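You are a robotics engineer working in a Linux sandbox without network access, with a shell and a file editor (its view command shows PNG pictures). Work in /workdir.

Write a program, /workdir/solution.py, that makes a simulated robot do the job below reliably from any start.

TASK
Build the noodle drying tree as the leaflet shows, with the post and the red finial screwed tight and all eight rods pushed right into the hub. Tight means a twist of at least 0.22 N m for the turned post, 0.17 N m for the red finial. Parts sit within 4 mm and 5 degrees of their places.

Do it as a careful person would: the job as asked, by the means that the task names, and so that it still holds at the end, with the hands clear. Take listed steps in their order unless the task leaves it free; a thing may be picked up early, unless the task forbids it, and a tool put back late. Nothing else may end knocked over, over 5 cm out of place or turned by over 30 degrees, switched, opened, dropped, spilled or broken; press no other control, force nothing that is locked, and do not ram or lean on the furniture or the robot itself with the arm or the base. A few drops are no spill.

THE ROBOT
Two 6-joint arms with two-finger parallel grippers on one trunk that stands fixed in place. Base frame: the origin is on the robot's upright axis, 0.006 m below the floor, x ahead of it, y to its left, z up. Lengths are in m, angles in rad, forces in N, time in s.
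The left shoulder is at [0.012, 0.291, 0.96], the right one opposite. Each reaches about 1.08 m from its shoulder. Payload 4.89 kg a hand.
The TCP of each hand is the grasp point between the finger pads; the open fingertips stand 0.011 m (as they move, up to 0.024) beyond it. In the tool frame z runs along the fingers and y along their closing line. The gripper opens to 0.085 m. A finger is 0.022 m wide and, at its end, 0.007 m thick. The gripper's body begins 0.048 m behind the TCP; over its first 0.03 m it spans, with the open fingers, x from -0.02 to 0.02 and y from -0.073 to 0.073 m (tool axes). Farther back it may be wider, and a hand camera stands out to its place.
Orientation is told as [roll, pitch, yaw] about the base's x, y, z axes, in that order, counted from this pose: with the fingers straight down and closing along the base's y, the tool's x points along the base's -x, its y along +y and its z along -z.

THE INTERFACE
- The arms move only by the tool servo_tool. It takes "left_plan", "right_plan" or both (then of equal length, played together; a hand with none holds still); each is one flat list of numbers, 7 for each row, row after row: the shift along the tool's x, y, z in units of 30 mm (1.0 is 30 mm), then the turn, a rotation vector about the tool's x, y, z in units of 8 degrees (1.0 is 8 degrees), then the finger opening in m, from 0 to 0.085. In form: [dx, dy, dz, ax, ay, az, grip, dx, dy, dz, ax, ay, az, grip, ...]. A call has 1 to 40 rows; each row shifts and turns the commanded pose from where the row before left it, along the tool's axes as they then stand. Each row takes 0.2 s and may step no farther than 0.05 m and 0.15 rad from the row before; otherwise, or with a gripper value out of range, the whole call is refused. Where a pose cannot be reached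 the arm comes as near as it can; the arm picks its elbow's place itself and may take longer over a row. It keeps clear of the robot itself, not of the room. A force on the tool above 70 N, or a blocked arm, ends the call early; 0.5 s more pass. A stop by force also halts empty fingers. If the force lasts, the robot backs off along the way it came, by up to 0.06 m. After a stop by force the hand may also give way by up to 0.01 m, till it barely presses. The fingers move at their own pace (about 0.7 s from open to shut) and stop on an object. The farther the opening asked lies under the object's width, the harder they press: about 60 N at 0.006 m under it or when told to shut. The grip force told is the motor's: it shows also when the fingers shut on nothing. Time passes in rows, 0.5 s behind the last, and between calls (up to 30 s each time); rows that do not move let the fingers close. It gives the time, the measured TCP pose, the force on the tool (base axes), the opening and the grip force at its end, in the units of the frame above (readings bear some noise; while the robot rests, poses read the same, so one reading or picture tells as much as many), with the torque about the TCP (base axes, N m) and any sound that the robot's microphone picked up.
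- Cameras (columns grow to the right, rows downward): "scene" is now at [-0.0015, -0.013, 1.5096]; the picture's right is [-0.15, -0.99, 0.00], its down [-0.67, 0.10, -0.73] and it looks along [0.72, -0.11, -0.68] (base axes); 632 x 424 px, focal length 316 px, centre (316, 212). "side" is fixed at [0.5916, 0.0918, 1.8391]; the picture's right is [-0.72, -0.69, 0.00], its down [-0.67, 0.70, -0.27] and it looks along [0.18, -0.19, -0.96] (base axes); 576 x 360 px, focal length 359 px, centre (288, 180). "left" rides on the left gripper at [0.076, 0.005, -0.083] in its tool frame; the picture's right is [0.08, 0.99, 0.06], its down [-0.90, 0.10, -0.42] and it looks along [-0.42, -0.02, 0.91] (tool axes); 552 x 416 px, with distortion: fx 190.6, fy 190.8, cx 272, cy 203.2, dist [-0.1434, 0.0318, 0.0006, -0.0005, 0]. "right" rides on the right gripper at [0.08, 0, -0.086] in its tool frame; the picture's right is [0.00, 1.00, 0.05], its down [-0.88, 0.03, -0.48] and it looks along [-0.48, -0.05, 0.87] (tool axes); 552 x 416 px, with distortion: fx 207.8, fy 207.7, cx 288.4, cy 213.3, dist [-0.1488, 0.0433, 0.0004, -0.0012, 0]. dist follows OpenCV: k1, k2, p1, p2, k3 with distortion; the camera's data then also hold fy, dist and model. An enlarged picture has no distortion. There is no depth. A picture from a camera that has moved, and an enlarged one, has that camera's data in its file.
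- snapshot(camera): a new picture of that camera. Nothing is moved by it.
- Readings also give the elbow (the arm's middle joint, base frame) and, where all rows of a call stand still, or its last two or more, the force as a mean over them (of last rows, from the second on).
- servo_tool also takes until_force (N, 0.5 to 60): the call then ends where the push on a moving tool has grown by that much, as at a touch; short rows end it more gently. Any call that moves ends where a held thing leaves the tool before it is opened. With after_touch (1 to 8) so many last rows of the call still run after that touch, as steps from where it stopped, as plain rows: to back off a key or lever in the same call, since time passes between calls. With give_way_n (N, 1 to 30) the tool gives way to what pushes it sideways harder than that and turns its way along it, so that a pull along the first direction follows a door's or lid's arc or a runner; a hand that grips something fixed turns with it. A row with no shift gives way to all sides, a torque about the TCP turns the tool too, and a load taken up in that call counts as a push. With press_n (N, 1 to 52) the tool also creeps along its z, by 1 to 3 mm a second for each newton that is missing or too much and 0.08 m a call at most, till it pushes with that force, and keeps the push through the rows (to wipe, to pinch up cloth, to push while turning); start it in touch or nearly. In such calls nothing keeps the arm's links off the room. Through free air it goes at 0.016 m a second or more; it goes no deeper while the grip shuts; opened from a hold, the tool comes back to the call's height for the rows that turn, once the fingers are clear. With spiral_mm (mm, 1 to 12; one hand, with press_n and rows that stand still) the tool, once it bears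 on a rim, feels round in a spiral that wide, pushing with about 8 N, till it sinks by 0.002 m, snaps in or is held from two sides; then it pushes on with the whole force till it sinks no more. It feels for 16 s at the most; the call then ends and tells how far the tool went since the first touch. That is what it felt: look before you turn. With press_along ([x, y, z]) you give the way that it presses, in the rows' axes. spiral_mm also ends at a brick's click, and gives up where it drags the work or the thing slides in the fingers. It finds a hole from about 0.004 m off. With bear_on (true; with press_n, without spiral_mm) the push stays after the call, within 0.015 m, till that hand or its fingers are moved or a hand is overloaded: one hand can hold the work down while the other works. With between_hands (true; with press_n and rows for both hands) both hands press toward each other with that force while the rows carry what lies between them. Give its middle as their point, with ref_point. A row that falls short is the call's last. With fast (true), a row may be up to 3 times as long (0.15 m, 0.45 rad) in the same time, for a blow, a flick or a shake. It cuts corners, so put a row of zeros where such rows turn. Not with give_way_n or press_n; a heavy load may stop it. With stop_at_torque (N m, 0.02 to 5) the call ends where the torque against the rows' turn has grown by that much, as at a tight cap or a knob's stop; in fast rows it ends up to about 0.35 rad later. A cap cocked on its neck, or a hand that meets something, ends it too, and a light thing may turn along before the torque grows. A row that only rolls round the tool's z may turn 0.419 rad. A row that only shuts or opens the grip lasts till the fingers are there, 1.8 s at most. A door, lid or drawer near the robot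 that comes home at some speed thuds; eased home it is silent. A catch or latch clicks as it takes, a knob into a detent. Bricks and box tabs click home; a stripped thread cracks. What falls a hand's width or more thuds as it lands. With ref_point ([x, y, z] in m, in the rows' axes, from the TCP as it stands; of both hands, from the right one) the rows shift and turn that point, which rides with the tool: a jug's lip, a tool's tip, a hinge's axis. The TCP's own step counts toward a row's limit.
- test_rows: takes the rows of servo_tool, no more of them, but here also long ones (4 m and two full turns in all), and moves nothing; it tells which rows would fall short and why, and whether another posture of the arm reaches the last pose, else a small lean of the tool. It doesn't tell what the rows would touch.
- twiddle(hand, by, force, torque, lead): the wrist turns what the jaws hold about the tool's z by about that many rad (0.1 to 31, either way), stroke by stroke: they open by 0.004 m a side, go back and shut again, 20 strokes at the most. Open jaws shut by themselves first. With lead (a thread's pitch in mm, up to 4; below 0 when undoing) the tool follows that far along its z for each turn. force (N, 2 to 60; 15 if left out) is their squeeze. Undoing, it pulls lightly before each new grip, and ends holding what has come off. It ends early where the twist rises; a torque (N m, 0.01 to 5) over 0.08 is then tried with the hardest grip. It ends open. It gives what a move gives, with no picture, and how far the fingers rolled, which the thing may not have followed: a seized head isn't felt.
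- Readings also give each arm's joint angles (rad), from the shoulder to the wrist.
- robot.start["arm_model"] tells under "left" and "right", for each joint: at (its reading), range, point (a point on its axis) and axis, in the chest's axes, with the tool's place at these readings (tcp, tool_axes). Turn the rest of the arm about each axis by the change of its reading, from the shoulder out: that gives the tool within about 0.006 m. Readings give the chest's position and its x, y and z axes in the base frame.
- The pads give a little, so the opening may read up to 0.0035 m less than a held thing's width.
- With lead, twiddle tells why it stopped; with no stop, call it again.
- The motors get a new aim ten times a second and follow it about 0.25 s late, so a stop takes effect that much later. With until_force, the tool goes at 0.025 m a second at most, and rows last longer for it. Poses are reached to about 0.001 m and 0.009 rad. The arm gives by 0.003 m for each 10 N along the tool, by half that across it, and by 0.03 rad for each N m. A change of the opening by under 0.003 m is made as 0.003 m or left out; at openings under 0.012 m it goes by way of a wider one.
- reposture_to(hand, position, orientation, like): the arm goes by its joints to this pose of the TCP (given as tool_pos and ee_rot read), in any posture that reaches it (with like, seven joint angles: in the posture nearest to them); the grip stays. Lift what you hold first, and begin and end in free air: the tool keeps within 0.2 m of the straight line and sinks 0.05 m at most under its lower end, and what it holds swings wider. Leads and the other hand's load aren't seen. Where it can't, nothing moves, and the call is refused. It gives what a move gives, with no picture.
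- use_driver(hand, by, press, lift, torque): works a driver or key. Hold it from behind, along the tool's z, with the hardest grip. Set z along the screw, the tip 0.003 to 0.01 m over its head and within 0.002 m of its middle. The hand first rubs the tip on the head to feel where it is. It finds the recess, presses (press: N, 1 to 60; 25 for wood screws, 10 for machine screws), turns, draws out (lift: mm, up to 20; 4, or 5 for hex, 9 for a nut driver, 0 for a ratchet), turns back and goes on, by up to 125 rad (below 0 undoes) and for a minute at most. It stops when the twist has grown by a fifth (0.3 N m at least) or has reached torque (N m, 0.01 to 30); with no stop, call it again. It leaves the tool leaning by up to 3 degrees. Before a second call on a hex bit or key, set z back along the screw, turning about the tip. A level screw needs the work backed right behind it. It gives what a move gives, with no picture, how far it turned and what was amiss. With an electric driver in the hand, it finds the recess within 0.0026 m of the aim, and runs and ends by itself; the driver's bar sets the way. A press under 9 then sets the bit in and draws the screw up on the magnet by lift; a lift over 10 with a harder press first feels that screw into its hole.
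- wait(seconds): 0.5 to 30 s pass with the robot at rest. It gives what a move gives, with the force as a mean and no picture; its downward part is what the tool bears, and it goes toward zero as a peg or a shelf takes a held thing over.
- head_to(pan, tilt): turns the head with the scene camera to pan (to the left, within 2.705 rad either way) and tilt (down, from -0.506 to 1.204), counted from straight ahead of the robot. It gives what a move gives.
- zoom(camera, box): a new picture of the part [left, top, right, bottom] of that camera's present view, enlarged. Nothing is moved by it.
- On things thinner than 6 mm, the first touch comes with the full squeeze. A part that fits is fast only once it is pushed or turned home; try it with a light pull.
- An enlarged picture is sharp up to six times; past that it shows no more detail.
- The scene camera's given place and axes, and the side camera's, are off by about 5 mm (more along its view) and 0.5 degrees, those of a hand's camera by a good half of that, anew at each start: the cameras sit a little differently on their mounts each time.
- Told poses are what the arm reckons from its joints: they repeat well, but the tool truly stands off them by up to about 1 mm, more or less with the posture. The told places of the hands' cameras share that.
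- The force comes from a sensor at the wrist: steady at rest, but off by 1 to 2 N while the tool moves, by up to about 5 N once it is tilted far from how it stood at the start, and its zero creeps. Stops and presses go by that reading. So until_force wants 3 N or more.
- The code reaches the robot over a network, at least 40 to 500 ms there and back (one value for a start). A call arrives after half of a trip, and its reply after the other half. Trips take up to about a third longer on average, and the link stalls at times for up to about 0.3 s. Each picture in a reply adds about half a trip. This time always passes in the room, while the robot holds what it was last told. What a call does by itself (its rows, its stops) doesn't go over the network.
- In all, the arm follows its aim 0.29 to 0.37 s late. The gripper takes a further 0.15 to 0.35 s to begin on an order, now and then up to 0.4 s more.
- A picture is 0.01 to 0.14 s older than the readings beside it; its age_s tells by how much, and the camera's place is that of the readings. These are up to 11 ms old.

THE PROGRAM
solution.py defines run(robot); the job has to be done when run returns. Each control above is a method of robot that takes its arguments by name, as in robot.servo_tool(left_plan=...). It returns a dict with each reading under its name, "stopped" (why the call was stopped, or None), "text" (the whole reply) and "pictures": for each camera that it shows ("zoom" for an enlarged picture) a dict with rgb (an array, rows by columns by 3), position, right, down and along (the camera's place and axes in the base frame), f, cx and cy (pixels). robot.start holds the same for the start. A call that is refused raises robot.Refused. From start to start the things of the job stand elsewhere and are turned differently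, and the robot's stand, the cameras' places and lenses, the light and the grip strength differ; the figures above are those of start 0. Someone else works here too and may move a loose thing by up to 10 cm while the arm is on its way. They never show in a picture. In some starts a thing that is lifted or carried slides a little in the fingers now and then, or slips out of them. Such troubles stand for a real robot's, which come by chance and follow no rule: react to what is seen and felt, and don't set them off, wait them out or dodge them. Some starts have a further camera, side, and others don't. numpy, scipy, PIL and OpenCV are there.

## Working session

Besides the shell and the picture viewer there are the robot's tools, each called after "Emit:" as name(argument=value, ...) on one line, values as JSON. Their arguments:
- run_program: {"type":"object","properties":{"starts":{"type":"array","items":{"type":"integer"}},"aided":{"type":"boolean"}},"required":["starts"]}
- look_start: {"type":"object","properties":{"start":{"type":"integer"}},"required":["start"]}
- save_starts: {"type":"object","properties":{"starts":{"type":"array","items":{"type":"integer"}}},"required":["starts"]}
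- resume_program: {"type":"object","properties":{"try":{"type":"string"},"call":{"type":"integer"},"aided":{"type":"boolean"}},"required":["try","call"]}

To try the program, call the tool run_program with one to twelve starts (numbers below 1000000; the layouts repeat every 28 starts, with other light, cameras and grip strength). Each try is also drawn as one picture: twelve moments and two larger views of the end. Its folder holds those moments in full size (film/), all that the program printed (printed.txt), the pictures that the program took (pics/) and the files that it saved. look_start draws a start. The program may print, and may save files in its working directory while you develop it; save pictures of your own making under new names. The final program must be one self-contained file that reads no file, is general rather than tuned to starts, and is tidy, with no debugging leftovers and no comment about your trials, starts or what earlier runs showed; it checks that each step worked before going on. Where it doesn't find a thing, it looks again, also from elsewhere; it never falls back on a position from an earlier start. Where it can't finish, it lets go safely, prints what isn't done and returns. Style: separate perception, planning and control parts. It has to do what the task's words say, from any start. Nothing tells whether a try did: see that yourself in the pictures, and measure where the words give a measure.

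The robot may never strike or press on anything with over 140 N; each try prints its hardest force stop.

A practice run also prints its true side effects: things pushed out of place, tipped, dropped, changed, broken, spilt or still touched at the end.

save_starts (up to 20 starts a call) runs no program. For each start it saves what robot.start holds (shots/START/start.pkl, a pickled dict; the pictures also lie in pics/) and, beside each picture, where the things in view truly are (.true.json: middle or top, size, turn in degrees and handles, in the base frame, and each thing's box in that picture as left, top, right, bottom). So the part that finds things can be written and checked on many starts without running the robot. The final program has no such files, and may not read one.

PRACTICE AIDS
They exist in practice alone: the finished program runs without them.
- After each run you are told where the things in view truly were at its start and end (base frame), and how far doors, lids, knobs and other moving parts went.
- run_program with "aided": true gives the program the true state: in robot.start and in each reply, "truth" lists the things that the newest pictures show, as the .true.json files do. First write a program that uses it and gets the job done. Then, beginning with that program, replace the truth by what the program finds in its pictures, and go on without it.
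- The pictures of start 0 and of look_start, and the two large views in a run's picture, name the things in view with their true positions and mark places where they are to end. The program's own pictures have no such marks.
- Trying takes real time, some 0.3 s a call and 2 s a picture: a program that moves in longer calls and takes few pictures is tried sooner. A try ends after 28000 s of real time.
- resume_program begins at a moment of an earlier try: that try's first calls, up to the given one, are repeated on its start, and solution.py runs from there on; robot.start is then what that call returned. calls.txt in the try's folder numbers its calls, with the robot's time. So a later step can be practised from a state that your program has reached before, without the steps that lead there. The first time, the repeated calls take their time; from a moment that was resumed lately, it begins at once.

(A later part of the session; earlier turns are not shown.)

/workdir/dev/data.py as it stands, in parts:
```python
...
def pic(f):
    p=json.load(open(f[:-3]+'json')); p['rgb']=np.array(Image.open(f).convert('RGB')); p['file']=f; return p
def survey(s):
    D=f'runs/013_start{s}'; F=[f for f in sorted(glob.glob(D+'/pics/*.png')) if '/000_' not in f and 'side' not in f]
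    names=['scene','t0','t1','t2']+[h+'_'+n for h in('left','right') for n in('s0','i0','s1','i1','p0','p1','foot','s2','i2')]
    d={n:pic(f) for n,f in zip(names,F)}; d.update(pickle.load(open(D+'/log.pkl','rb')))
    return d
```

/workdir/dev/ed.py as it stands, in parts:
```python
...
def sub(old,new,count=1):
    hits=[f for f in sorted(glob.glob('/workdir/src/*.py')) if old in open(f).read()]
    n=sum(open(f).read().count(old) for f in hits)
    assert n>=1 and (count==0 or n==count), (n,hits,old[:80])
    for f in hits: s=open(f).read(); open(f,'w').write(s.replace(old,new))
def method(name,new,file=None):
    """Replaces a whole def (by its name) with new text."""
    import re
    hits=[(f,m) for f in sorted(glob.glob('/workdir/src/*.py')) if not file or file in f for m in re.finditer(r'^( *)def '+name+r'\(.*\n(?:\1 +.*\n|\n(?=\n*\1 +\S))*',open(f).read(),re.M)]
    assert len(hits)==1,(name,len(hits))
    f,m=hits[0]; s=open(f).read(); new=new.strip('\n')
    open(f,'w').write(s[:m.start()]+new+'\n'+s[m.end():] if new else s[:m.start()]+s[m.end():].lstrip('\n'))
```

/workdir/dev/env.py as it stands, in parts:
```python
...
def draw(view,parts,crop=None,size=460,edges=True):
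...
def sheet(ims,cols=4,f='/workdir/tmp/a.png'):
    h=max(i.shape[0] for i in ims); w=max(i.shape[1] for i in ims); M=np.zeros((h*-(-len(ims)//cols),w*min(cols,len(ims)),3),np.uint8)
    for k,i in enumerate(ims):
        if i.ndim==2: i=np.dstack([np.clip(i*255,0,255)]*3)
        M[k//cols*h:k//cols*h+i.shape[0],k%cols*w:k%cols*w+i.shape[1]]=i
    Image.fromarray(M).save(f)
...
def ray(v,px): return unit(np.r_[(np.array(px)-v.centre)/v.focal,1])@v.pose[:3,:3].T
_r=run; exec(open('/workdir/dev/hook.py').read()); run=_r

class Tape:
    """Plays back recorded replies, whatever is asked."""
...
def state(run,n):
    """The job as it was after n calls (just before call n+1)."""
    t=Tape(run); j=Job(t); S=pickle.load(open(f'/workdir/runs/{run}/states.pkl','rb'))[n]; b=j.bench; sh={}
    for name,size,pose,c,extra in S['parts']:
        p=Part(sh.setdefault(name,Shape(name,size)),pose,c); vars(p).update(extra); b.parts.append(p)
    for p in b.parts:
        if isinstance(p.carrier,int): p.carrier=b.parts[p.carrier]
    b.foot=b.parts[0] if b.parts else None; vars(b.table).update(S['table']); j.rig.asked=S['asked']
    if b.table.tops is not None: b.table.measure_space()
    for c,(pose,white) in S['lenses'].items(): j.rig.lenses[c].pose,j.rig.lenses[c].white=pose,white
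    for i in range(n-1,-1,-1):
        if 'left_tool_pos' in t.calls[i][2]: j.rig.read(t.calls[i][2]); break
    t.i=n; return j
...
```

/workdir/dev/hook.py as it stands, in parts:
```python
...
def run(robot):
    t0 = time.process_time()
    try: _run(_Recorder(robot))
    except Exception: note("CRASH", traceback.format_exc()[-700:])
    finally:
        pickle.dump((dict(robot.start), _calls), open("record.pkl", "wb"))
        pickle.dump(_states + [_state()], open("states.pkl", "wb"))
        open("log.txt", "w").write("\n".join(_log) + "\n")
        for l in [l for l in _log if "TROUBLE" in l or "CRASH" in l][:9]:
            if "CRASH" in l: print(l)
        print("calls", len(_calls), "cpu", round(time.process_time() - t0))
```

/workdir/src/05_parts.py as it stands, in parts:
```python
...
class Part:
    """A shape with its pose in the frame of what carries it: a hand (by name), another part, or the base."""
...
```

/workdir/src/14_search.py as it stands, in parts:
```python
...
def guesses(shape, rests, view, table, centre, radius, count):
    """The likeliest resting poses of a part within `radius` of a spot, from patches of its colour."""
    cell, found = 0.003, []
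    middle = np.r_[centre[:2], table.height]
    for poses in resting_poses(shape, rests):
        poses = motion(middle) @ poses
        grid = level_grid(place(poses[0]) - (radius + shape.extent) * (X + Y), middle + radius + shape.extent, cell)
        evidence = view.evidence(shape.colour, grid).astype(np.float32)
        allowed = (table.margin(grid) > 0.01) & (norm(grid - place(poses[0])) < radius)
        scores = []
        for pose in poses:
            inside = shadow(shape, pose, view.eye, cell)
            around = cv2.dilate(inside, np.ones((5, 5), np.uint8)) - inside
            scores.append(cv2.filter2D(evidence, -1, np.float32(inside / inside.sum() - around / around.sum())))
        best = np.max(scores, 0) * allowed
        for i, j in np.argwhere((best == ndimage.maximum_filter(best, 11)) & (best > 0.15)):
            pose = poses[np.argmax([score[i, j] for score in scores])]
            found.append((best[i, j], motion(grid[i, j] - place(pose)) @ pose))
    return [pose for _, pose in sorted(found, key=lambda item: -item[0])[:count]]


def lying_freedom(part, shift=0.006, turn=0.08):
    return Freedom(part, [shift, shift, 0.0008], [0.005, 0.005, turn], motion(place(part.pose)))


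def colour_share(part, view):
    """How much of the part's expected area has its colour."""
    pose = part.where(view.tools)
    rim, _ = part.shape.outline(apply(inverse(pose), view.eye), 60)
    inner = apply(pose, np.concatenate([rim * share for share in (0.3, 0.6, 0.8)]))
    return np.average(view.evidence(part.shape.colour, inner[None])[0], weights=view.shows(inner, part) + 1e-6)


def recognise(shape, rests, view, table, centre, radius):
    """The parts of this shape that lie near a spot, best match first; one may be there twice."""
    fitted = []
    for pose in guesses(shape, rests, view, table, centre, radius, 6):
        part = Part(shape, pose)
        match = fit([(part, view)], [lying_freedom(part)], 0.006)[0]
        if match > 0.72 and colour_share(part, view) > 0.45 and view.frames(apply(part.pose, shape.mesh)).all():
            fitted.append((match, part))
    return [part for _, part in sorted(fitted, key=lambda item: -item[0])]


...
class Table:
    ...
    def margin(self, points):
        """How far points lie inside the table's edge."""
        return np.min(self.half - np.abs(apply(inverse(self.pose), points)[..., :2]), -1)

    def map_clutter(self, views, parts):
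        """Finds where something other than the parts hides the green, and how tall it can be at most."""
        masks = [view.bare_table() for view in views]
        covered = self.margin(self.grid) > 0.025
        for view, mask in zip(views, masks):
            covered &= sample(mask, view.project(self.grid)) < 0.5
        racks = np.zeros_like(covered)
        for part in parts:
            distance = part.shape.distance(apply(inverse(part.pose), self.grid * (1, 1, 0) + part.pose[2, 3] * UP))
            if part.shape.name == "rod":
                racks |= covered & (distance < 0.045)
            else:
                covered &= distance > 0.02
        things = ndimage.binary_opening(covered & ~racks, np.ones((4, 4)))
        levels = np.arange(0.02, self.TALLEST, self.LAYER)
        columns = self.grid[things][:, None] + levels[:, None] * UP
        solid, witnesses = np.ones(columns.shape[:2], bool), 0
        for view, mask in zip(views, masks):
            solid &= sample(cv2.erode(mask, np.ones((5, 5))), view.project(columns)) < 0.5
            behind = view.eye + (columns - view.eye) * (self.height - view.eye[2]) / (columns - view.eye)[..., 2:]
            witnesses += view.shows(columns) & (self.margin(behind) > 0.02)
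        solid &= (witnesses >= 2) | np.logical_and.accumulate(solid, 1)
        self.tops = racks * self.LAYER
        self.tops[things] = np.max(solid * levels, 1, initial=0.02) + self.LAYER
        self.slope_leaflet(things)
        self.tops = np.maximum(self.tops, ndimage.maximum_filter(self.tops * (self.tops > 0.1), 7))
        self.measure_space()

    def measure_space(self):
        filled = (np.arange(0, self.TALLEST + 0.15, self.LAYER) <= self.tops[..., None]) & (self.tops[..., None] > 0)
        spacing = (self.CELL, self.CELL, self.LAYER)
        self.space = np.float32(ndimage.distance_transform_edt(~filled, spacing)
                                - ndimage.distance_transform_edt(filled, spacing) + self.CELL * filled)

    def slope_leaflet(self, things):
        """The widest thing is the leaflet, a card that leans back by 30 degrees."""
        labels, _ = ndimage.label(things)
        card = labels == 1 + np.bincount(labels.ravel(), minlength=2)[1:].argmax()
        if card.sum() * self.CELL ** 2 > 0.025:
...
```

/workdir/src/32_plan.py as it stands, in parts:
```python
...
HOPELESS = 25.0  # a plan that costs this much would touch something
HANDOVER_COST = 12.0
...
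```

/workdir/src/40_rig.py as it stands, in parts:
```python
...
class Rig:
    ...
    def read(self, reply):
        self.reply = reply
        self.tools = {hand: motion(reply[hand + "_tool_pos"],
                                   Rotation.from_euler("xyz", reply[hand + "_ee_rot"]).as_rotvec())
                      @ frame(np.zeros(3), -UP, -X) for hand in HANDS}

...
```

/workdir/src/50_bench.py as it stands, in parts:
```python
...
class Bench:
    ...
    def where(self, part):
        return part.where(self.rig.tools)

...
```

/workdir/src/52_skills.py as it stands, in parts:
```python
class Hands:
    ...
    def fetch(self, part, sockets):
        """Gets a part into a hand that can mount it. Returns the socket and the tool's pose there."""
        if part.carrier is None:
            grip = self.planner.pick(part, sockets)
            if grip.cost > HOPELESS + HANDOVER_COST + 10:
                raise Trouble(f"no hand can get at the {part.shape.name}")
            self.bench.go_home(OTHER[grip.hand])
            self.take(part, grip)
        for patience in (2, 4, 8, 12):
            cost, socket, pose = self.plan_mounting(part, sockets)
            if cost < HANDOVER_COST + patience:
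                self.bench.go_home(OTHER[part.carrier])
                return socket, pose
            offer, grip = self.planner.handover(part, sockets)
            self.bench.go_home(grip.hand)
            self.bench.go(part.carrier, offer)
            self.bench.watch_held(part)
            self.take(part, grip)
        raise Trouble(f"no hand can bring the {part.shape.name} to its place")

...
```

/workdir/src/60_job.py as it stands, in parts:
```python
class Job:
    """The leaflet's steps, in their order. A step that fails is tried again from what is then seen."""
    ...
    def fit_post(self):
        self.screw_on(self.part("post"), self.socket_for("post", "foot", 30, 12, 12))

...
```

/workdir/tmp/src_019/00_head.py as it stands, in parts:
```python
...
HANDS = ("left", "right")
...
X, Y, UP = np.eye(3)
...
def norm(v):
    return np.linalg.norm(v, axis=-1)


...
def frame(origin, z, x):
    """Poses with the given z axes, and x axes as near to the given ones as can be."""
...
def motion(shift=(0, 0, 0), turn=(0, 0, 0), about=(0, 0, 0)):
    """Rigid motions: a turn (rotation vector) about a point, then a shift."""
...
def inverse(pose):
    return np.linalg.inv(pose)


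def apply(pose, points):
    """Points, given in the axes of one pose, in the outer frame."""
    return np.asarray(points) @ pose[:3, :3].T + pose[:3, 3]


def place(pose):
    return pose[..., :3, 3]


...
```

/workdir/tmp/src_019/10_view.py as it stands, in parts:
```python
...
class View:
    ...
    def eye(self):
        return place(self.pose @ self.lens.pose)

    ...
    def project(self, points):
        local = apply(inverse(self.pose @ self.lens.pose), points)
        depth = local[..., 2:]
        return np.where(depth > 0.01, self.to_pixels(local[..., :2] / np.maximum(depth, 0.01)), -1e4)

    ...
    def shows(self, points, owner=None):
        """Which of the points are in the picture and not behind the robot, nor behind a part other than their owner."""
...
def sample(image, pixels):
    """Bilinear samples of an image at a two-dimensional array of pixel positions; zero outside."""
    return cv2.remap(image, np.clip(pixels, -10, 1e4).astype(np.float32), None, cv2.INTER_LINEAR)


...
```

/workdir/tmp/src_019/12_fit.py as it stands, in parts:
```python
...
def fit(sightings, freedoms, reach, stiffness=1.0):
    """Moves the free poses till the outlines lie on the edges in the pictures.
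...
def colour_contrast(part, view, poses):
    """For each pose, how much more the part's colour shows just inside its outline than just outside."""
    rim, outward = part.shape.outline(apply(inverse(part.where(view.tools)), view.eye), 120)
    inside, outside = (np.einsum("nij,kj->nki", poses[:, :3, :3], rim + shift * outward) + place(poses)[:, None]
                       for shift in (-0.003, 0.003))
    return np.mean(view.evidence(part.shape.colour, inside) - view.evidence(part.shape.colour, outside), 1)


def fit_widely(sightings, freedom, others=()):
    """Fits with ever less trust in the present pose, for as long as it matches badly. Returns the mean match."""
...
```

```bash
cd /workdir && cat src/10_view.py src/30_kin.py
```

```text
# ======================================================================================
# Perception
# ======================================================================================

class Lens:
    """What is learnt about a camera: how it sits against its told pose, and how it shows white."""

    def __init__(self):
        self.pose, self.white = np.eye(4), np.ones(3)


class View:
    """One picture with its camera's model, the robot's tools and body (as balls) at that time, and the known parts."""

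    def __init__(self, picture, lens, tools=None, balls=np.zeros((0, 4)), parts=()):
        self.lens, self.tools, self.balls, self.parts = lens, tools, balls, parts
        self.rgb = cv2.GaussianBlur((picture["rgb"] / lens.white).astype(np.float32), (0, 0), 0.7)
        self.size = np.array(self.rgb.shape[1::-1])
        self.pose = frame(picture["position"], picture["along"], picture["right"])
        self.focal = np.array([picture["f"], picture.get("fy", picture["f"])])
        self.centre = np.array([picture["cx"], picture["cy"]]) - 0.5
        self.dist = picture.get("dist")

    @property
    def eye(self):
        return place(self.pose @ self.lens.pose)

    def to_pixels(self, flat):
        if self.dist is not None:
            k1, k2, p1, p2, k3 = self.dist
            x, y = flat[..., 0], flat[..., 1]
            r2 = np.minimum(x * x + y * y, 6.0)
            radial = 1 + r2 * (k1 + r2 * (k2 + r2 * k3))
            flat = np.stack([x * radial + 2 * p1 * x * y + p2 * (r2 + 2 * x * x),
                             y * radial + 2 * p2 * x * y + p1 * (r2 + 2 * y * y)], -1)
        return flat * self.focal + self.centre

    def project(self, points):
        local = apply(inverse(self.pose @ self.lens.pose), points)
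        depth = local[..., 2:]
        return np.where(depth > 0.01, self.to_pixels(local[..., :2] / np.maximum(depth, 0.01)), -1e4)

    def frames(self, points):
        pixels = self.project(points)
        return np.all((pixels >= 2) & (pixels <= self.size - 3), -1)

    def shows(self, points, owner=None):
        """Which of the points are in the picture and not behind the robot, nor behind a part other than their owner."""
        shown = self.frames(points) & ~behind_balls(points, self.eye, self.balls)
        for part in self.parts if owner else ():
            if part is not owner and not part.lost:
                inward = inverse(part.where(self.tools))
                shown &= ~part.shape.hides(apply(inward, points), apply(inward, self.eye))
        return shown

    def colours_at(self, points):
        return sample(self.rgb, self.project(points))

    @cached_property
    def table_tone(self):
        tone = np.log(self.rgb[::3, ::3].mean(-1) + 6)
        return np.average(tone, weights=likeness("green", self.rgb[::3, ::3]) + 1e-3)

    def evidence(self, colour, points):
        """How well the picture matches a material at these points, by hue and by brightness."""
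        rgb = self.colours_at(points)
        tone = np.log(rgb.mean(-1) + 6) - self.table_tone
        limits = {"white": (0.0, 0.5), "beech": (-0.4, 0.6), "walnut": (0.4, -0.3)}.get(colour, (-1.0, -0.4))
        return likeness(colour, rgb) * ramp(tone, *limits)

    def bare_table(self):
        """A mask of the pixels that show the table's even green."""
        logs = np.log(cv2.GaussianBlur(self.rgb, (0, 0), 0.7) + 6)
        hue = logs[..., :2] - logs[..., 1:]
        green = likeness("green", self.rgb) > 0.9
        usual = np.median(hue[green], 0) if green.any() else np.ones(2)
        tone = logs.mean(-1)
        uneven = np.abs(tone - (cv2.medianBlur(np.uint8(44 * tone), 9) + 0.5) / 44) > 0.07
        covered = np.uint8(uneven | (norm(hue - usual) > 0.5 * norm(usual)) | (np.abs(tone - self.table_tone) > 0.7))
        # Glass shows only as thin, broken edges: fill in what lies between such.
        thin = covered & ~cv2.dilate(cv2.erode(covered, np.ones((8, 8))), np.ones((15, 15)))
        return np.float32(1 - (covered | cv2.morphologyEx(thin, cv2.MORPH_CLOSE, np.ones((19, 19)))))


def balance_white(view, foot):
    """Takes the marble foot in a picture as that camera's white."""
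    white = np.median(view.colours_at(apply(foot.pose, 0.5 * foot.shape.mesh[-2:-1]))[0], 0) * view.lens.white
    view.lens.white = white / white.mean()


def behind_balls(points, eye, balls):
    """Which of the points lie behind, or nearly behind, one of the balls (x, y, z, radius)."""
    centres = balls[:, :3] - eye
    along = unit(points - eye) @ centres.T
    depth = np.clip(along, 0, norm(points - eye)[..., None])
    crossed = norm(centres) ** 2 + depth * (depth - 2 * along) < (1.1 * balls[:, 3] - 0.0005) ** 2
    return np.any(crossed & (norm(centres) > balls[:, 3] + 0.015), -1)


def sample(image, pixels):
    """Bilinear samples of an image at a two-dimensional array of pixel positions; zero outside."""
    return cv2.remap(image, np.clip(pixels, -10, 1e4).astype(np.float32), None, cv2.INTER_LINEAR)


def likeness(colour, rgb):
    """How well pixels match the hue of a material, from 0 to 1."""
    red, green, blue = np.moveaxis(np.log(rgb + 6), -1, 0)
    redness, warmth = red - green, red - blue
    if colour == "green":
        return ramp(redness, -0.04, -0.12) * ramp(green - blue, -0.16, -0.08)
    if colour == "red":
        return ramp(redness, 0.35, 0.65)
    if colour in ("beech", "oak", "walnut"):
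        return ramp(warmth, 0.05, 0.22) * ramp(redness, -0.04, 0.04) * ramp(redness, 0.85, 0.6)
    if colour == "white":
        return ramp(np.abs(redness), 0.22, 0.1) * ramp(np.abs(warmth), 0.4, 0.22) * ramp(green, 4.0, 4.6)
    return ramp(np.maximum(red, green), 5.5, 3.3)


# ======================================================================================
# Planning
# ======================================================================================

class Arm:
    """Kinematics of one arm, in its elbow-up, wrist-out posture.

    A posture is six joint angles. The right arm is reckoned as the mirror image of the left.
    """

    REAL_JOINTS = [0, 1, 3, 4, 5, 6]

    def __init__(self, hand, model, chest):
        self.mirror = np.diag([1.0, 1.0 if hand == "left" else -1.0, 1.0, 1.0])
        point = np.array(model["point"])
        across = unit(model["axis"][1])
        self.base = point[0] + chest
        self.upper, self.fore = (norm(np.cross(point[b] - point[a], across)) for a, b in ((1, 3), (3, 4)))
        self.offset = abs((point[5] - point[0]) @ across)
        self.wrist = abs((point[6] - point[5]) @ unit(model["axis"][5]))
        self.tool = abs((model["tcp"] - point[5]) @ unit(model["axis"][6]))
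        self.low, self.high = np.array(model["range"])[self.REAL_JOINTS].T + [[0.06], [-0.06]]
        self.low[4], self.high[4] = 0.3, np.pi - 0.3

    def links(self, q):
        """Shoulder, elbow and both wrist points, then the arm plane's normal, wrist axis and tool axis."""
        out = heading(-q[..., 0])
        across = np.cross(UP, out)

        def in_plane(from_upright):
            return np.sin(from_upright)[..., None] * out + np.cos(from_upright)[..., None] * UP

        flip = np.diag(self.mirror)[:3]
        shoulder = self.base * flip - self.offset * across
        elbow = shoulder + self.upper * in_plane(q[..., 1])
        first = elbow + self.fore * in_plane(q[..., 1] + q[..., 2])
        wrist_axis = in_plane(q[..., 1] + q[..., 2] - q[..., 3] + np.pi / 2)
        tool_axis = np.sin(q[..., 4:5]) * np.cross(across, wrist_axis) - np.cos(q[..., 4:5]) * across
        second = first + self.wrist * wrist_axis
        return [v * flip for v in (shoulder, elbow, first, second, across, wrist_axis, tool_axis)]

    def forward(self, q):
        *_, second, _, wrist_axis, z = self.links(q)
        side = np.cross(z, wrist_axis) * self.mirror[1, 1]
        return frame(second + self.tool * z, z, np.sin(q[..., 5:]) * side - np.cos(q[..., 5:]) * wrist_axis)

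    def solve(self, pose, strict=True):
        """Postures for tool poses. Where there is none: NaN if strict, else the nearest, whatever the limits."""
        pose = self.mirror @ motion(-self.base) @ pose @ self.mirror
        z = axis(pose)
        second = place(pose) - self.tool * z
        with np.errstate(invalid="ignore"):
            swing = bearing(second) + np.arcsin(self.offset / norm(second[..., :2]))
            out = heading(swing)
            across = np.cross(UP, out)
            wrist_axis = unit(np.cross(z, across))
            first = second - self.wrist * wrist_axis
            ahead, above = np.sum(first * out, -1), first[..., 2]
            stretch = (ahead ** 2 + above ** 2 - self.upper ** 2 - self.fore ** 2) / (2 * self.upper * self.fore)
            bend = np.arccos(np.clip(stretch, -1, 1))
            lift = np.arctan2(ahead, above) - np.arctan2(self.fore * np.sin(bend),
                                                         self.upper + self.fore * np.cos(bend))
            pitch = lift + bend - np.arctan2(-wrist_axis[..., 2], np.sum(wrist_axis * out, -1))
            yaw = np.arccos(np.clip(-np.sum(z * across, -1), -1, 1))
            roll = np.arctan2(-np.sum(wrist_axis * axis(pose, 1), -1), -np.sum(wrist_axis * axis(pose, 0), -1))
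            q = np.stack([-swing, lift, bend, pitch, yaw, roll], -1)
            possible = np.all((q >= self.low) & (q <= self.high), -1) & (np.abs(stretch) < 1)
            return np.where(possible[..., None], q, np.nan) if strict else q

    def balls(self, q):
        """Balls that stand in for the upper arm, the forearm and the wrist."""
        shoulder, elbow, first, second, across, *_ = self.links(q)
        aside = self.offset * across
        chain = [(shoulder + share * (elbow - shoulder), 0.07) for share in (0.6, 0.8, 1)]
        chain += [(elbow + aside + share * (first - elbow), 0.055) for share in np.linspace(0, 1, 7)]
        chain += [(first + aside / 2, 0.045)] + [(first + share * (second - first), 0.048) for share in (-0.2, 0.4, 1)]
        return np.stack([np.concatenate([centre, np.full_like(centre[..., :1], r)], -1) for centre, r in chain], -2)


def fingertip(opening):
    """How far the fingertips stand beyond the TCP; they swing on links 0.057 m long."""
    return np.sqrt(0.057 ** 2 - (opening / 2 - 0.006) ** 2) - 0.033


def gripper_balls(opening, camera=(0.088, 0, -0.102)):
    """Balls that stand in for the gripper and its camera, in the tool frame."""
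    y, tip = np.asarray(opening) / 2, fingertip(opening)
    finger = [(x, y + 0.0037, tip - 0.0042, 0.004) for x in (-0.0065, 0, 0.0065)]
    finger += [(x, y + 0.0052, tip - back, 0.0055) for x in (-0.006, 0.006) for back in (0.012, 0.021, 0.031)]
    finger += [(x, y + 0.009, tip - 0.044, 0.009) for x in (-0.007, 0.007)]
    finger += [(0, y + 0.019, tip - 0.054, 0.014), (0, 0.044 + 0.35 * y, -0.068, 0.018)]
    balls = finger + [(x, -side, z, r) for x, side, z, r in finger]
    balls += [(0, -0.018, -0.069, 0.022), (0.008, 0, -0.072, 0.02), (0, 0.018, -0.069, 0.022)]
    balls += [(-0.048, 0, -0.118, 0.025), (0.055, 0, -0.12, 0.018), (*camera, 0.027)]
    balls += [(0, 0, -0.108, 0.041), (0, 0, -0.15, 0.043), (0, 0, -0.195, 0.045)]
    return np.stack([np.stack(np.broadcast_arrays(y, *ball)[1:], -1) for ball in balls], -2)
```

Emit:
save_starts(starts=[59])

```text
shots/59: start.pkl, pics/000_scene.true.json, pics/000_right.true.json, pics/000_left.true.json, pics/000_side.true.json
```

```bash
cd /workdir && cat dev/data.py | head -30; cat > dev/fake.py <<'E'
from env import *
import resource,tracemalloc
class Fake:
    class Refused(Exception): pass
    def __init__(s,run,start):
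        s.start=pickle.load(open(f'shots/{start}/start.pkl','rb')); s.r=dict(s.start)
        s.pics=[f for f in sorted(glob.glob(f'runs/{run}/pics/*.png')) if '/000_' not in f]
    def nxt(s,c):
        if not s.pics: raise EOFError
        return {'pictures':{c:pic(s.pics.pop(0))}}
    def snapshot(s,camera): return s.nxt(camera)
    def zoom(s,camera,box): return s.nxt('zoom')
    def servo_tool(s,**kw):
        for h in HANDS:
            if h+'_plan' in kw:
                T=motion(s.r[h+'_tool_pos'],Rotation.from_euler('xyz',s.r[h+'_ee_rot']).as_rotvec())@frame(np.zeros(3),-UP,-X)
                for row in np.reshape(kw[h+'_plan'],(-1,7)): T=T@motion(row[:3]*.03,row[3:6]*np.radians(8))
                s.r={**s.r,h+'_tool_pos':place(T),h+'_ee_rot':Rotation.from_matrix((T@inverse(frame(np.zeros(3),-UP,-X)))[:3,:3]).as_euler('xyz'),h+'_opening':row[6],'stopped':None}
        print('servo rss',resource.getrusage(0).ru_maxrss//1024)
        return s.r
j=Job(Fake(sys.argv[1],sys.argv[2])); _echo=True
j.bench.survey(); print('rss',resource.getrusage(0).ru_maxrss//1024)
try: j.fit_post()
except EOFError: print('end of pics')
print('rss',resource.getrusage(0).ru_maxrss//1024)
E
sleep 20; ls shots/59; (ulimit -v 3500000; timeout 300 python3 dev/fake.py 020_start59 59 2>&1 | tail -22)
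```

```text
import glob,json,pickle,numpy as np
from PIL import Image
STARTS=[28,29,31,33,7,36,39,41,42,43,45,47]
def pic(f):
    p=json.load(open(f[:-3]+'json')); p['rgb']=np.array(Image.open(f).convert('RGB')); p['file']=f; return p
def survey(s):
    D=f'runs/013_start{s}'; F=[f for f in sorted(glob.glob(D+'/pics/*.png')) if '/000_' not in f and 'side' not in f]
    names=['scene','t0','t1','t2']+[h+'_'+n for h in('left','right') for n in('s0','i0','s1','i1','p0','p1','foot','s2','i2')]
    d={n:pic(f) for n,f in zip(names,F)}; d.update(pickle.load(open(D+'/log.pkl','rb')))
    return d
pics
start.pkl
servo rss 122
servo rss 122
servo rss 122
servo rss 145
servo rss 145
servo rss 145
servo rss 145
servo rss 145
servo rss 148
servo rss 153
servo rss 158
rss 976
servo rss 976
end of pics
rss 976
```

```bash
cd /workdir && cat > dev/clut.py <<'E'
from env import *
ims=[]
for r in sys.argv[1:]:
    S=pickle.load(open(f'runs/{r}/states.pkl','rb')); j=state(r,len(S)-1); t=j.bench.table
    im=cv2.applyColorMap(np.uint8(np.sqrt(t.tops/0.31)*255),cv2.COLORMAP_TURBO)[...,::-1].copy()
    for p in j.bench.parts:
        for q in apply(j.bench.where(p),p.shape.mesh).reshape(-1,3):
            i,k=((q-t.grid[0,0])[:2]/t.CELL).astype(int); im[i,k]=255
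    ims.append(cv2.resize(im[::-1,::-1],None,fx=1.6,fy=1.6)); print(r,(t.tops>0.01).sum())
    ims.append(np.array(Image.open(sorted(glob.glob(f'runs/{r}/pics/*scene.png'))[2]).convert('RGB'))[60:330])
sheet(ims,2)
E
python3 dev/clut.py 020_start56 020_start62
```

```text
020_start56 6809
020_start62 6783
```

View /workdir/tmp/a.png

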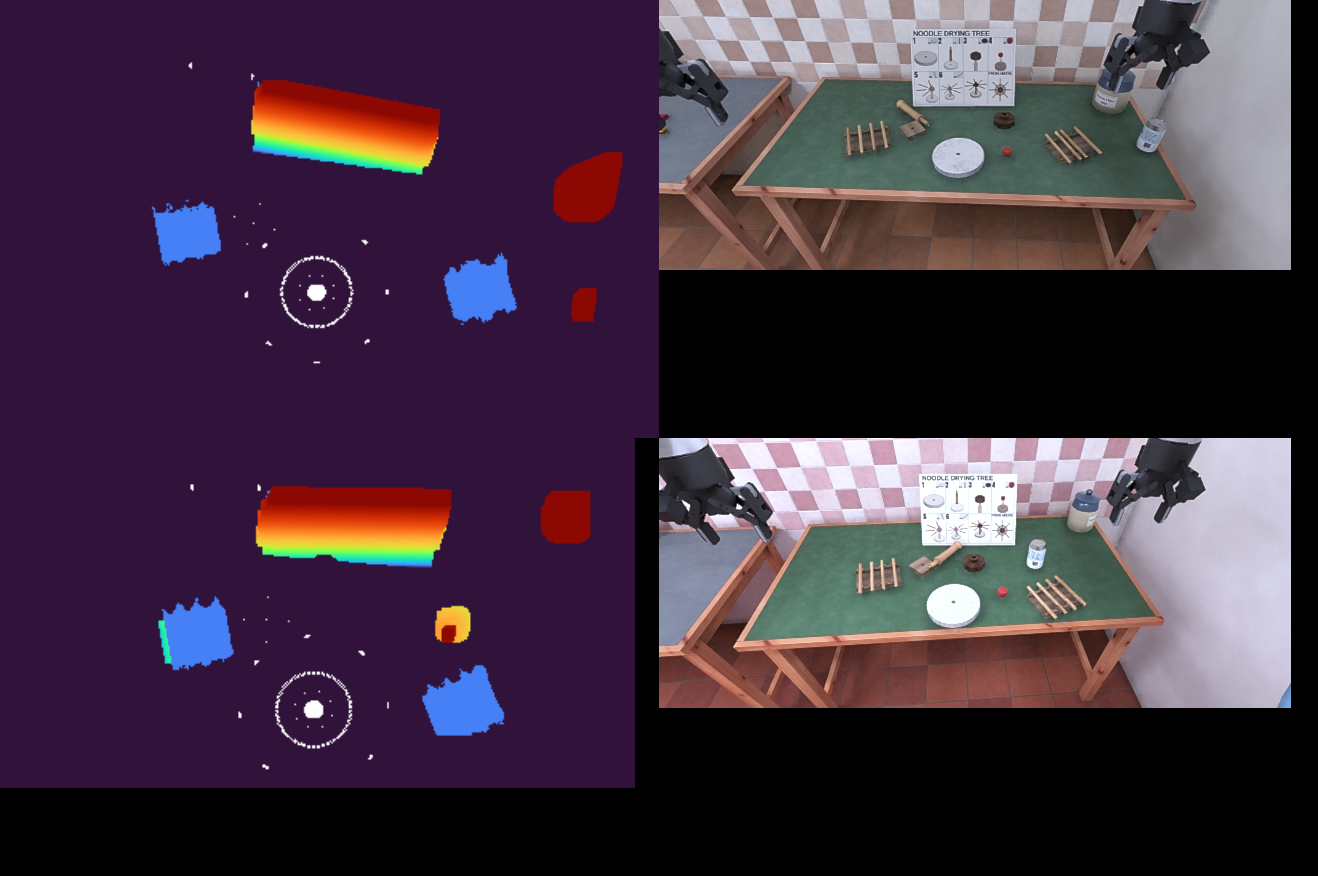

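```bash
cd /workdir && cat > dev/cands.py <<'E'
from env import *
import env
_rec=env.recognise
def rec(shape,rests,view,table,centre,radius):
    if shape.name=='rod':
      for pose in guesses(shape, rests, view, table, centre, radius, 6):
        part=Part(shape,pose); m=fit([(part, view)], [lying_freedom(part)], 0.006)[0]
        if m>.6: print('  cand',place(part.pose),'match %.2f colour %.2f contrast %.2f margin %.3f'%(m,colour_share(part,view),colour_contrast(part,view,part.pose[None])[0],table.margin(place(part.pose))))
      print('--')
    return _rec(shape,rests,view,table,centre,radius)
env.recognise=rec
for r in sys.argv[1:]:
    j=Job(Tape(r)); j.bench.table.map_clutter=lambda *a:None; j.bench.survey()
E
python3 dev/cands.py 020_start56 020_start62; cat src/05_parts.py | head -60
```

```text
  cand [ 0.7869 -0.4544  0.7698] match 0.99 colour 0.83 contrast 0.83 margin 0.208
  cand [ 0.7776 -0.4143  0.7698] match 0.99 colour 0.92 contrast 0.76 margin 0.192
  cand [ 0.7939 -0.4767  0.7698] match 1.00 colour 0.73 contrast 0.66 margin 0.219
--
  cand [ 0.806  -0.5345  0.7698] match 0.99 colour 0.81 contrast 0.79 margin 0.242
--
  cand [0.9296 0.2757 0.7699] match 1.00 colour 0.88 contrast 0.71 margin 0.214
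  cand [0.9375 0.2333 0.7698] match 1.00 colour 0.80 contrast 0.62 margin 0.229
--
  cand [0.9451 0.193  0.7697] match 1.00 colour 0.90 contrast 0.70 margin 0.244
  cand [0.9375 0.2333 0.7698] match 1.00 colour 0.83 contrast 0.63 margin 0.229
--
  cand [0.9297 0.2758 0.7699] match 1.00 colour 0.88 contrast 0.70 margin 0.214
--
--
--
--
  cand [1.3466 0.17   0.7697] match 0.88 colour 0.77 contrast 0.55 margin 0.016
  cand [1.3543 0.2112 0.7697] match 0.76 colour 0.78 contrast 0.56 margin 0.016
--
  cand [ 0.669  -0.3495  0.7568] match 0.99 colour 0.92 contrast 0.71 margin 0.089
  cand [ 0.6527 -0.309   0.7567] match 0.99 colour 0.97 contrast 0.71 margin 0.072
--
  cand [ 0.7011 -0.4287  0.7566] match 0.97 colour 0.88 contrast 0.84 margin 0.122
  cand [ 0.6846 -0.3881  0.7567] match 0.96 colour 0.93 contrast 0.70 margin 0.105
--
  cand [0.8453 0.3155 0.7567] match 0.99 colour 0.94 contrast 0.67 margin 0.256
  cand [0.8526 0.2746 0.7568] match 1.00 colour 0.91 contrast 0.61 margin 0.264
--
  cand [0.8452 0.3155 0.7567] match 0.98 colour 0.94 contrast 0.67 margin 0.256
--
  cand [0.8526 0.2746 0.7568] match 1.00 colour 0.92 contrast 0.60 margin 0.264
  cand [0.8608 0.2295 0.7568] match 1.00 colour 0.98 contrast 0.67 margin 0.273
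--
--
  cand [0.9765 0.0221 0.7568] match 0.61 colour 0.98 contrast 0.38 margin 0.264
--
--
--
--
  cand [1.2287 0.2239 0.7568] match 0.88 colour 0.78 contrast 0.70 margin 0.015
--
# ======================================================================================
# The kit
# ======================================================================================

# All figures are in mm and degrees, for a kit of size 1. Rings are (height, radius) from bottom to top.
# Pinches are the heights where fingers can hold the part. Rests are the ways it can lie on the table
# or in its rack: (tilt of its axis, height of its middle).
Kind = namedtuple("Kind", "colour sides rings pinches rests")
KINDS = {
    "foot": Kind("white", 96, [(0, 92), (4, 95), (26, 95), (30, 91)], [], [(0, 15)]),
    "post": Kind("beech", 32,
                 [(0, 3.5), (12, 3.5), (12, 20), (21.5, 20), (30, 13.3), (38, 16.2), (45, 15), (151, 15),
                  (159, 18), (166.8, 18), (166.8, 9), (209, 9), (210.3, 7.7), (210.3, 3.5), (222, 3.5)],
                 [17, 58, 70, 82, 94, 106, 120, 136, 163, 182, 192], [(90.8, 18.8)]),
    "hub": Kind("walnut", 8, [(0, 43.9), (26, 43.9), (26, 18.8), (44, 18.8)], [35, 38.5, 41.5],
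                [(0, 22), (180, 22), (90, 44), (144, 29)]),
    "finial": Kind("red", 32, [(0, 11.3), (6, 11.3), (11.4, 19), (23, 19), (28, 17), (30, 4)], [17.5],
                   [(0, 15), (90, 19), (180, 15)]),
    "rod": Kind("beech", 24, [(0, 4.1), (2.6, 6), (167.4, 6), (170, 4.1)], [85, 100, 157], [(90, 24), (90, 6)]),
    "block": Kind("oak", 4, [(0, 40), (24, 40)], [], [(0, 12), (90, 40)]),
}
THREADS = {"post": 0.22, "finial": 0.17}  # the twist that counts as tight, in N m
FIRM_TWIST = 0.32  # the least that both are tightened to
LEAD = 0.00125 / (2 * np.pi)  # how far a thread sinks for each rad


class Shape:
    """A turned, square or eight-sided body round the z axis, with its middle at the origin."""

    def __init__(self, name, size):
        self.name, self.size, self.kind = name, size, KINDS[name]
        self.colour = self.kind.colour
        rings = np.array(self.kind.rings) * size / 1000
        self.half = rings[-1, 0] / 2
        self.heights, self.radii = rings[:, 0] - self.half, rings[:, 1]
        self.radius = self.radii.max()
        self.extent = np.hypot(self.heights, self.radii).max()
        step = 2 * np.pi / self.kind.sides
        corners = heading((np.arange(self.kind.sides) + 0.5) * step) / np.cos(step / 2)
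        self.mesh = (np.pad(self.radii, 1)[:, None, None] * corners
                     + np.pad(self.heights, 1, "edge")[:, None, None] * UP)
        onward = np.roll(self.mesh, -1, 1)
        self.normals = np.cross(onward[1:] - self.mesh[:-1], self.mesh[1:] - onward[:-1])

    def level(self, millimetres):
        """The z coordinate of a height as given in the table of kinds."""
        return np.asarray(millimetres) * self.size / 1000 - self.half

    def radius_at(self, z):
        return np.interp(z, self.heights, self.radii, 0, 0)

    def off_axis(self, points):
        x, y = np.abs(points[..., 0]), np.abs(points[..., 1])
        if self.kind.sides > 8:
            return np.hypot(x, y)
        return np.maximum(np.maximum(x, y), (x + y) / np.sqrt(2) * (self.kind.sides == 8))

    @cached_property
    def balls(self):
        """A chain of balls that stands in for the body."""
```

```bash
cd /workdir && cat > dev/cands.py <<'E'
from env import *
import env
_rec=env.recognise; ims=[]
def rec(shape,rests,view,table,centre,radius):
    if shape.name=='rod':
      print('--',centre); P=[]
      for pose in guesses(shape, rests, view, table, centre, radius, 6):
        part=Part(shape,pose); m=fit([(part, view)], [lying_freedom(part)], 0.006)[0]; P.append(part)
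        if centre[1]>0: print('  cand',place(part.pose),'match %.2f'%m)
      if centre[1]>0: ims.append(draw(view,P,size=400))
    return _rec(shape,rests,view,table,centre,radius)
env.recognise=rec
for r in sys.argv[1:]:
    j=Job(Tape(r)); j.bench.table.map_clutter=lambda *a:None; j.bench.survey()
sheet(ims[:9],3)
E
python3 dev/cands.py 020_start56
```

```text
-- [ 0.7873 -0.455   0.7697]
-- [ 0.8053 -0.536   0.7697]
-- [0.9283 0.277  0.7697]
  cand [0.9296 0.2757 0.7699] match 1.00
  cand [0.9225 0.3197 0.7697] match 0.42
  cand [0.9375 0.2333 0.7698] match 1.00
-- [0.9433 0.193  0.7697]
  cand [0.9451 0.193  0.7697] match 1.00
  cand [0.9375 0.2333 0.7698] match 1.00
-- [0.9223 0.319  0.7697]
  cand [0.9297 0.2758 0.7699] match 1.00
  cand [0.9225 0.3205 0.7697] match 0.52
-- [0.8023 0.61   0.7697]
  cand [0.8039 0.611  0.7697] match 0.22
  cand [0.8343 0.6052 0.7697] match 0.20
  cand [0.7923 0.6169 0.7699] match 0.19
-- [0.8503 0.601  0.7697]
  cand [0.8521 0.6017 0.7697] match 0.08
  cand [0.804  0.611  0.7697] match 0.21
  cand [0.8342 0.6054 0.7697] match 0.16
-- [1.0693 0.559  0.7697]
  cand [1.1103 0.5581 0.7699] match 0.35
  cand [1.0663 0.5615 0.7699] match 0.15
  cand [1.0322 0.5679 0.7699] match 0.15
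-- [1.3393 0.169  0.7697]
  cand [1.3466 0.17   0.7697] match 0.88
  cand [1.3543 0.2112 0.7697] match 0.76
```

View /workdir/tmp/a.png

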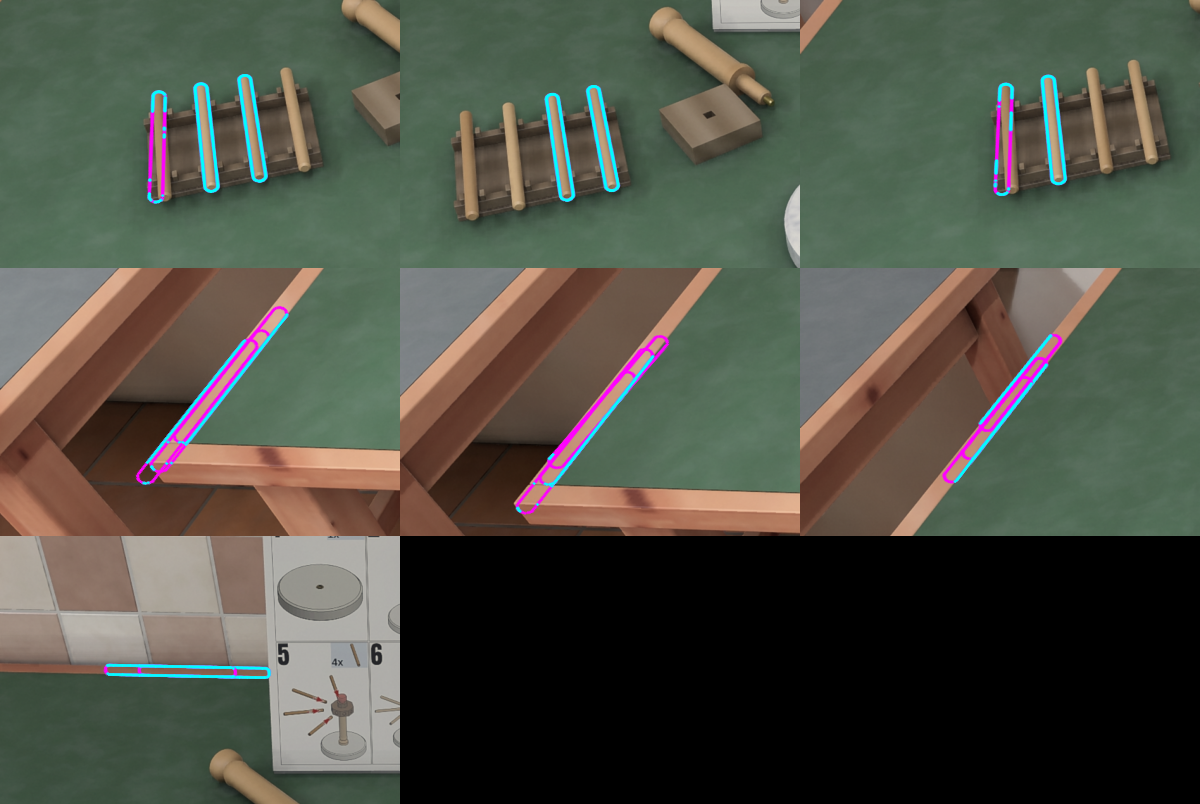

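```bash
cd /workdir && cat dev/ed.py && python3 - <<'E'
import sys; sys.path.insert(0,'dev'); from ed import *
sub('''        allowed = (table.margin(grid) > 0.01) & (norm(grid - place(poses[0])) < radius)
''','''        margin = np.minimum(table.margin(grid), table.margin(table.behind(grid, view.eye)))
        allowed = (margin > 0.012) & (norm(grid - place(poses[0])) < radius)
''')
sub('''        match = fit([(part, view)], [lying_freedom(part)], 0.006)[0]
''','''        match = fit([(part, view)], [lying_freedom(part)], 0.006)[0]
        if 0.35 < match < 0.8:
            match = fit_widely([(part, view)], lying_freedom(part))
''')
sub('''    def map_clutter(self, views, parts):''','''    def behind(self, points, eye):
        """Where the lines of sight through points meet the table's plane."""
        return eye + (points - eye) * (self.height - eye[2]) / (points - eye)[..., 2:]

    def map_clutter(self, views, parts):''')
sub('''        columns = self.grid[things][:, None] + levels[:, None] * UP
        solid, witnesses = np.ones(columns.shape[:2], bool), 0
        for view, mask in zip(views, masks):
            solid &= sample(cv2.erode(mask, np.ones((5, 5))), view.project(columns)) < 0.5
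            behind = view.eye + (columns - view.eye) * (self.height - view.eye[2]) / (columns - view.eye)[..., 2:]
            witnesses += view.shows(columns) & (self.margin(behind) > 0.02)
''','''        columns = self.grid[things][:, None] + levels[:, None] * UP
        solid, witnesses = np.ones(columns.shape[:2], bool), 0
        for view, mask in zip(views, masks):
            solid &= sample(cv2.erode(mask, np.ones((5, 5))), view.project(columns)) < 0.5
            shown = np.stack([view.shows(layer) for layer in columns.swapaxes(0, 1)], 1)
            witnesses += shown & (self.margin(self.behind(columns, view.eye)) > 0.02)
''')
sub('''            if grip.cost > HOPELESS + HANDOVER_COST + 10:
''','''            if grip.cost > HOPELESS + HANDOVER_COST + 10:
                part.lost = True
''')
E
cat >> dev/fake.py <<'E'
t=j.bench.table; im=cv2.applyColorMap(np.uint8(np.sqrt(t.tops/0.31)*255),cv2.COLORMAP_TURBO)[::-1,::-1,::-1]; sheet([cv2.resize(im,None,fx=2,fy=2)]); print((t.tops>0.01).sum())
E
python3 dev/fake.py 020_start59 59 | tail -5
```

```text
import glob
def sub(old,new,count=1):
    hits=[f for f in sorted(glob.glob('/workdir/src/*.py')) if old in open(f).read()]
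    n=sum(open(f).read().count(old) for f in hits)
    assert n>=1 and (count==0 or n==count), (n,hits,old[:80])
    for f in hits: s=open(f).read(); open(f,'w').write(s.replace(old,new))
def method(name,new,file=None):
    """Replaces a whole def (by its name) with new text."""
    import re
    hits=[(f,m) for f in sorted(glob.glob('/workdir/src/*.py')) if not file or file in f for m in re.finditer(r'^( *)def '+name+r'\(.*\n(?:\1 +.*\n|\n(?=\n*\1 +\S))*',open(f).read(),re.M)]
    assert len(hits)==1,(name,len(hits))
    f,m=hits[0]; s=open(f).read(); new=new.strip('\n')
    open(f,'w').write(s[:m.start()]+new+'\n'+s[m.end():] if new else s[:m.start()]+s[m.end():].lstrip('\n'))
rss 479
servo rss 479
end of pics
rss 479
8411
```

View /workdir/tmp/a.png

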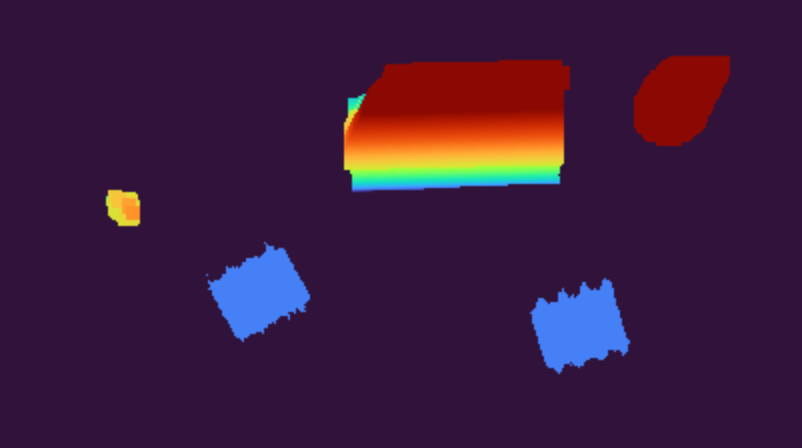

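```bash
cd /workdir && python3 - <<'E'
import sys; sys.path.insert(0,'dev'); from ed import *
method('measure_space','''
    def measure_space(self):
        """Tabulates the distance to the clutter, layer by layer; it is negative inside."""
        layers = [self.tops >= max(level, 1e-6) for level in np.arange(0, self.TALLEST + 0.15, self.LAYER)]
        outside, inside = (np.dstack([cv2.distanceTransform(np.uint8(layer == side), cv2.DIST_L2, 0).clip(0, 1e3)
                                      for layer in layers]) * self.CELL for side in (False, True))
        rises = np.float32(np.subtract.outer(*[np.arange(len(layers)) * self.LAYER] * 2))
        self.space = np.dstack([np.hypot(outside, rise).min(-1) - (np.hypot(inside, rise).min(-1) - self.CELL) * layer
                                for layer, rise in zip(layers, rises)])
''')
s=open('dev/hook.py').read()
s=s.replace('''"cpu", round(time.process_time() - t0))''','''"cpu", round(time.process_time() - t0), "MB", __import__("resource").getrusage(0).ru_maxrss // 1024)''')
open('dev/hook.py','w').write(s)
E
cat > tmp/t.py <<'E'
import sys; sys.path.insert(0,'dev')
from env import *
t0=time.time(); j=state('020_start56',300); t=j.bench.table; t0=time.time(); t.measure_space(); print(time.time()-t0,t.space.dtype)
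self=t
filled = (np.arange(0, self.TALLEST + 0.15, self.LAYER) <= self.tops[..., None]) & (self.tops[..., None] > 0)
spacing = (self.CELL, self.CELL, self.LAYER); t0=time.time()
old = np.float32(ndimage.distance_transform_edt(~filled, spacing) - ndimage.distance_transform_edt(filled, spacing) + self.CELL * filled)
print(np.abs(old-t.space).max(),time.time()-t0)
E
python3 tmp/t.py; python3 dev/fake.py 020_start59 59 | tail -5
```

```text
5.517500638961792 float32
1.1920929e-07 1.1764171123504639
rss 349
servo rss 349
end of pics
rss 349
8411
```

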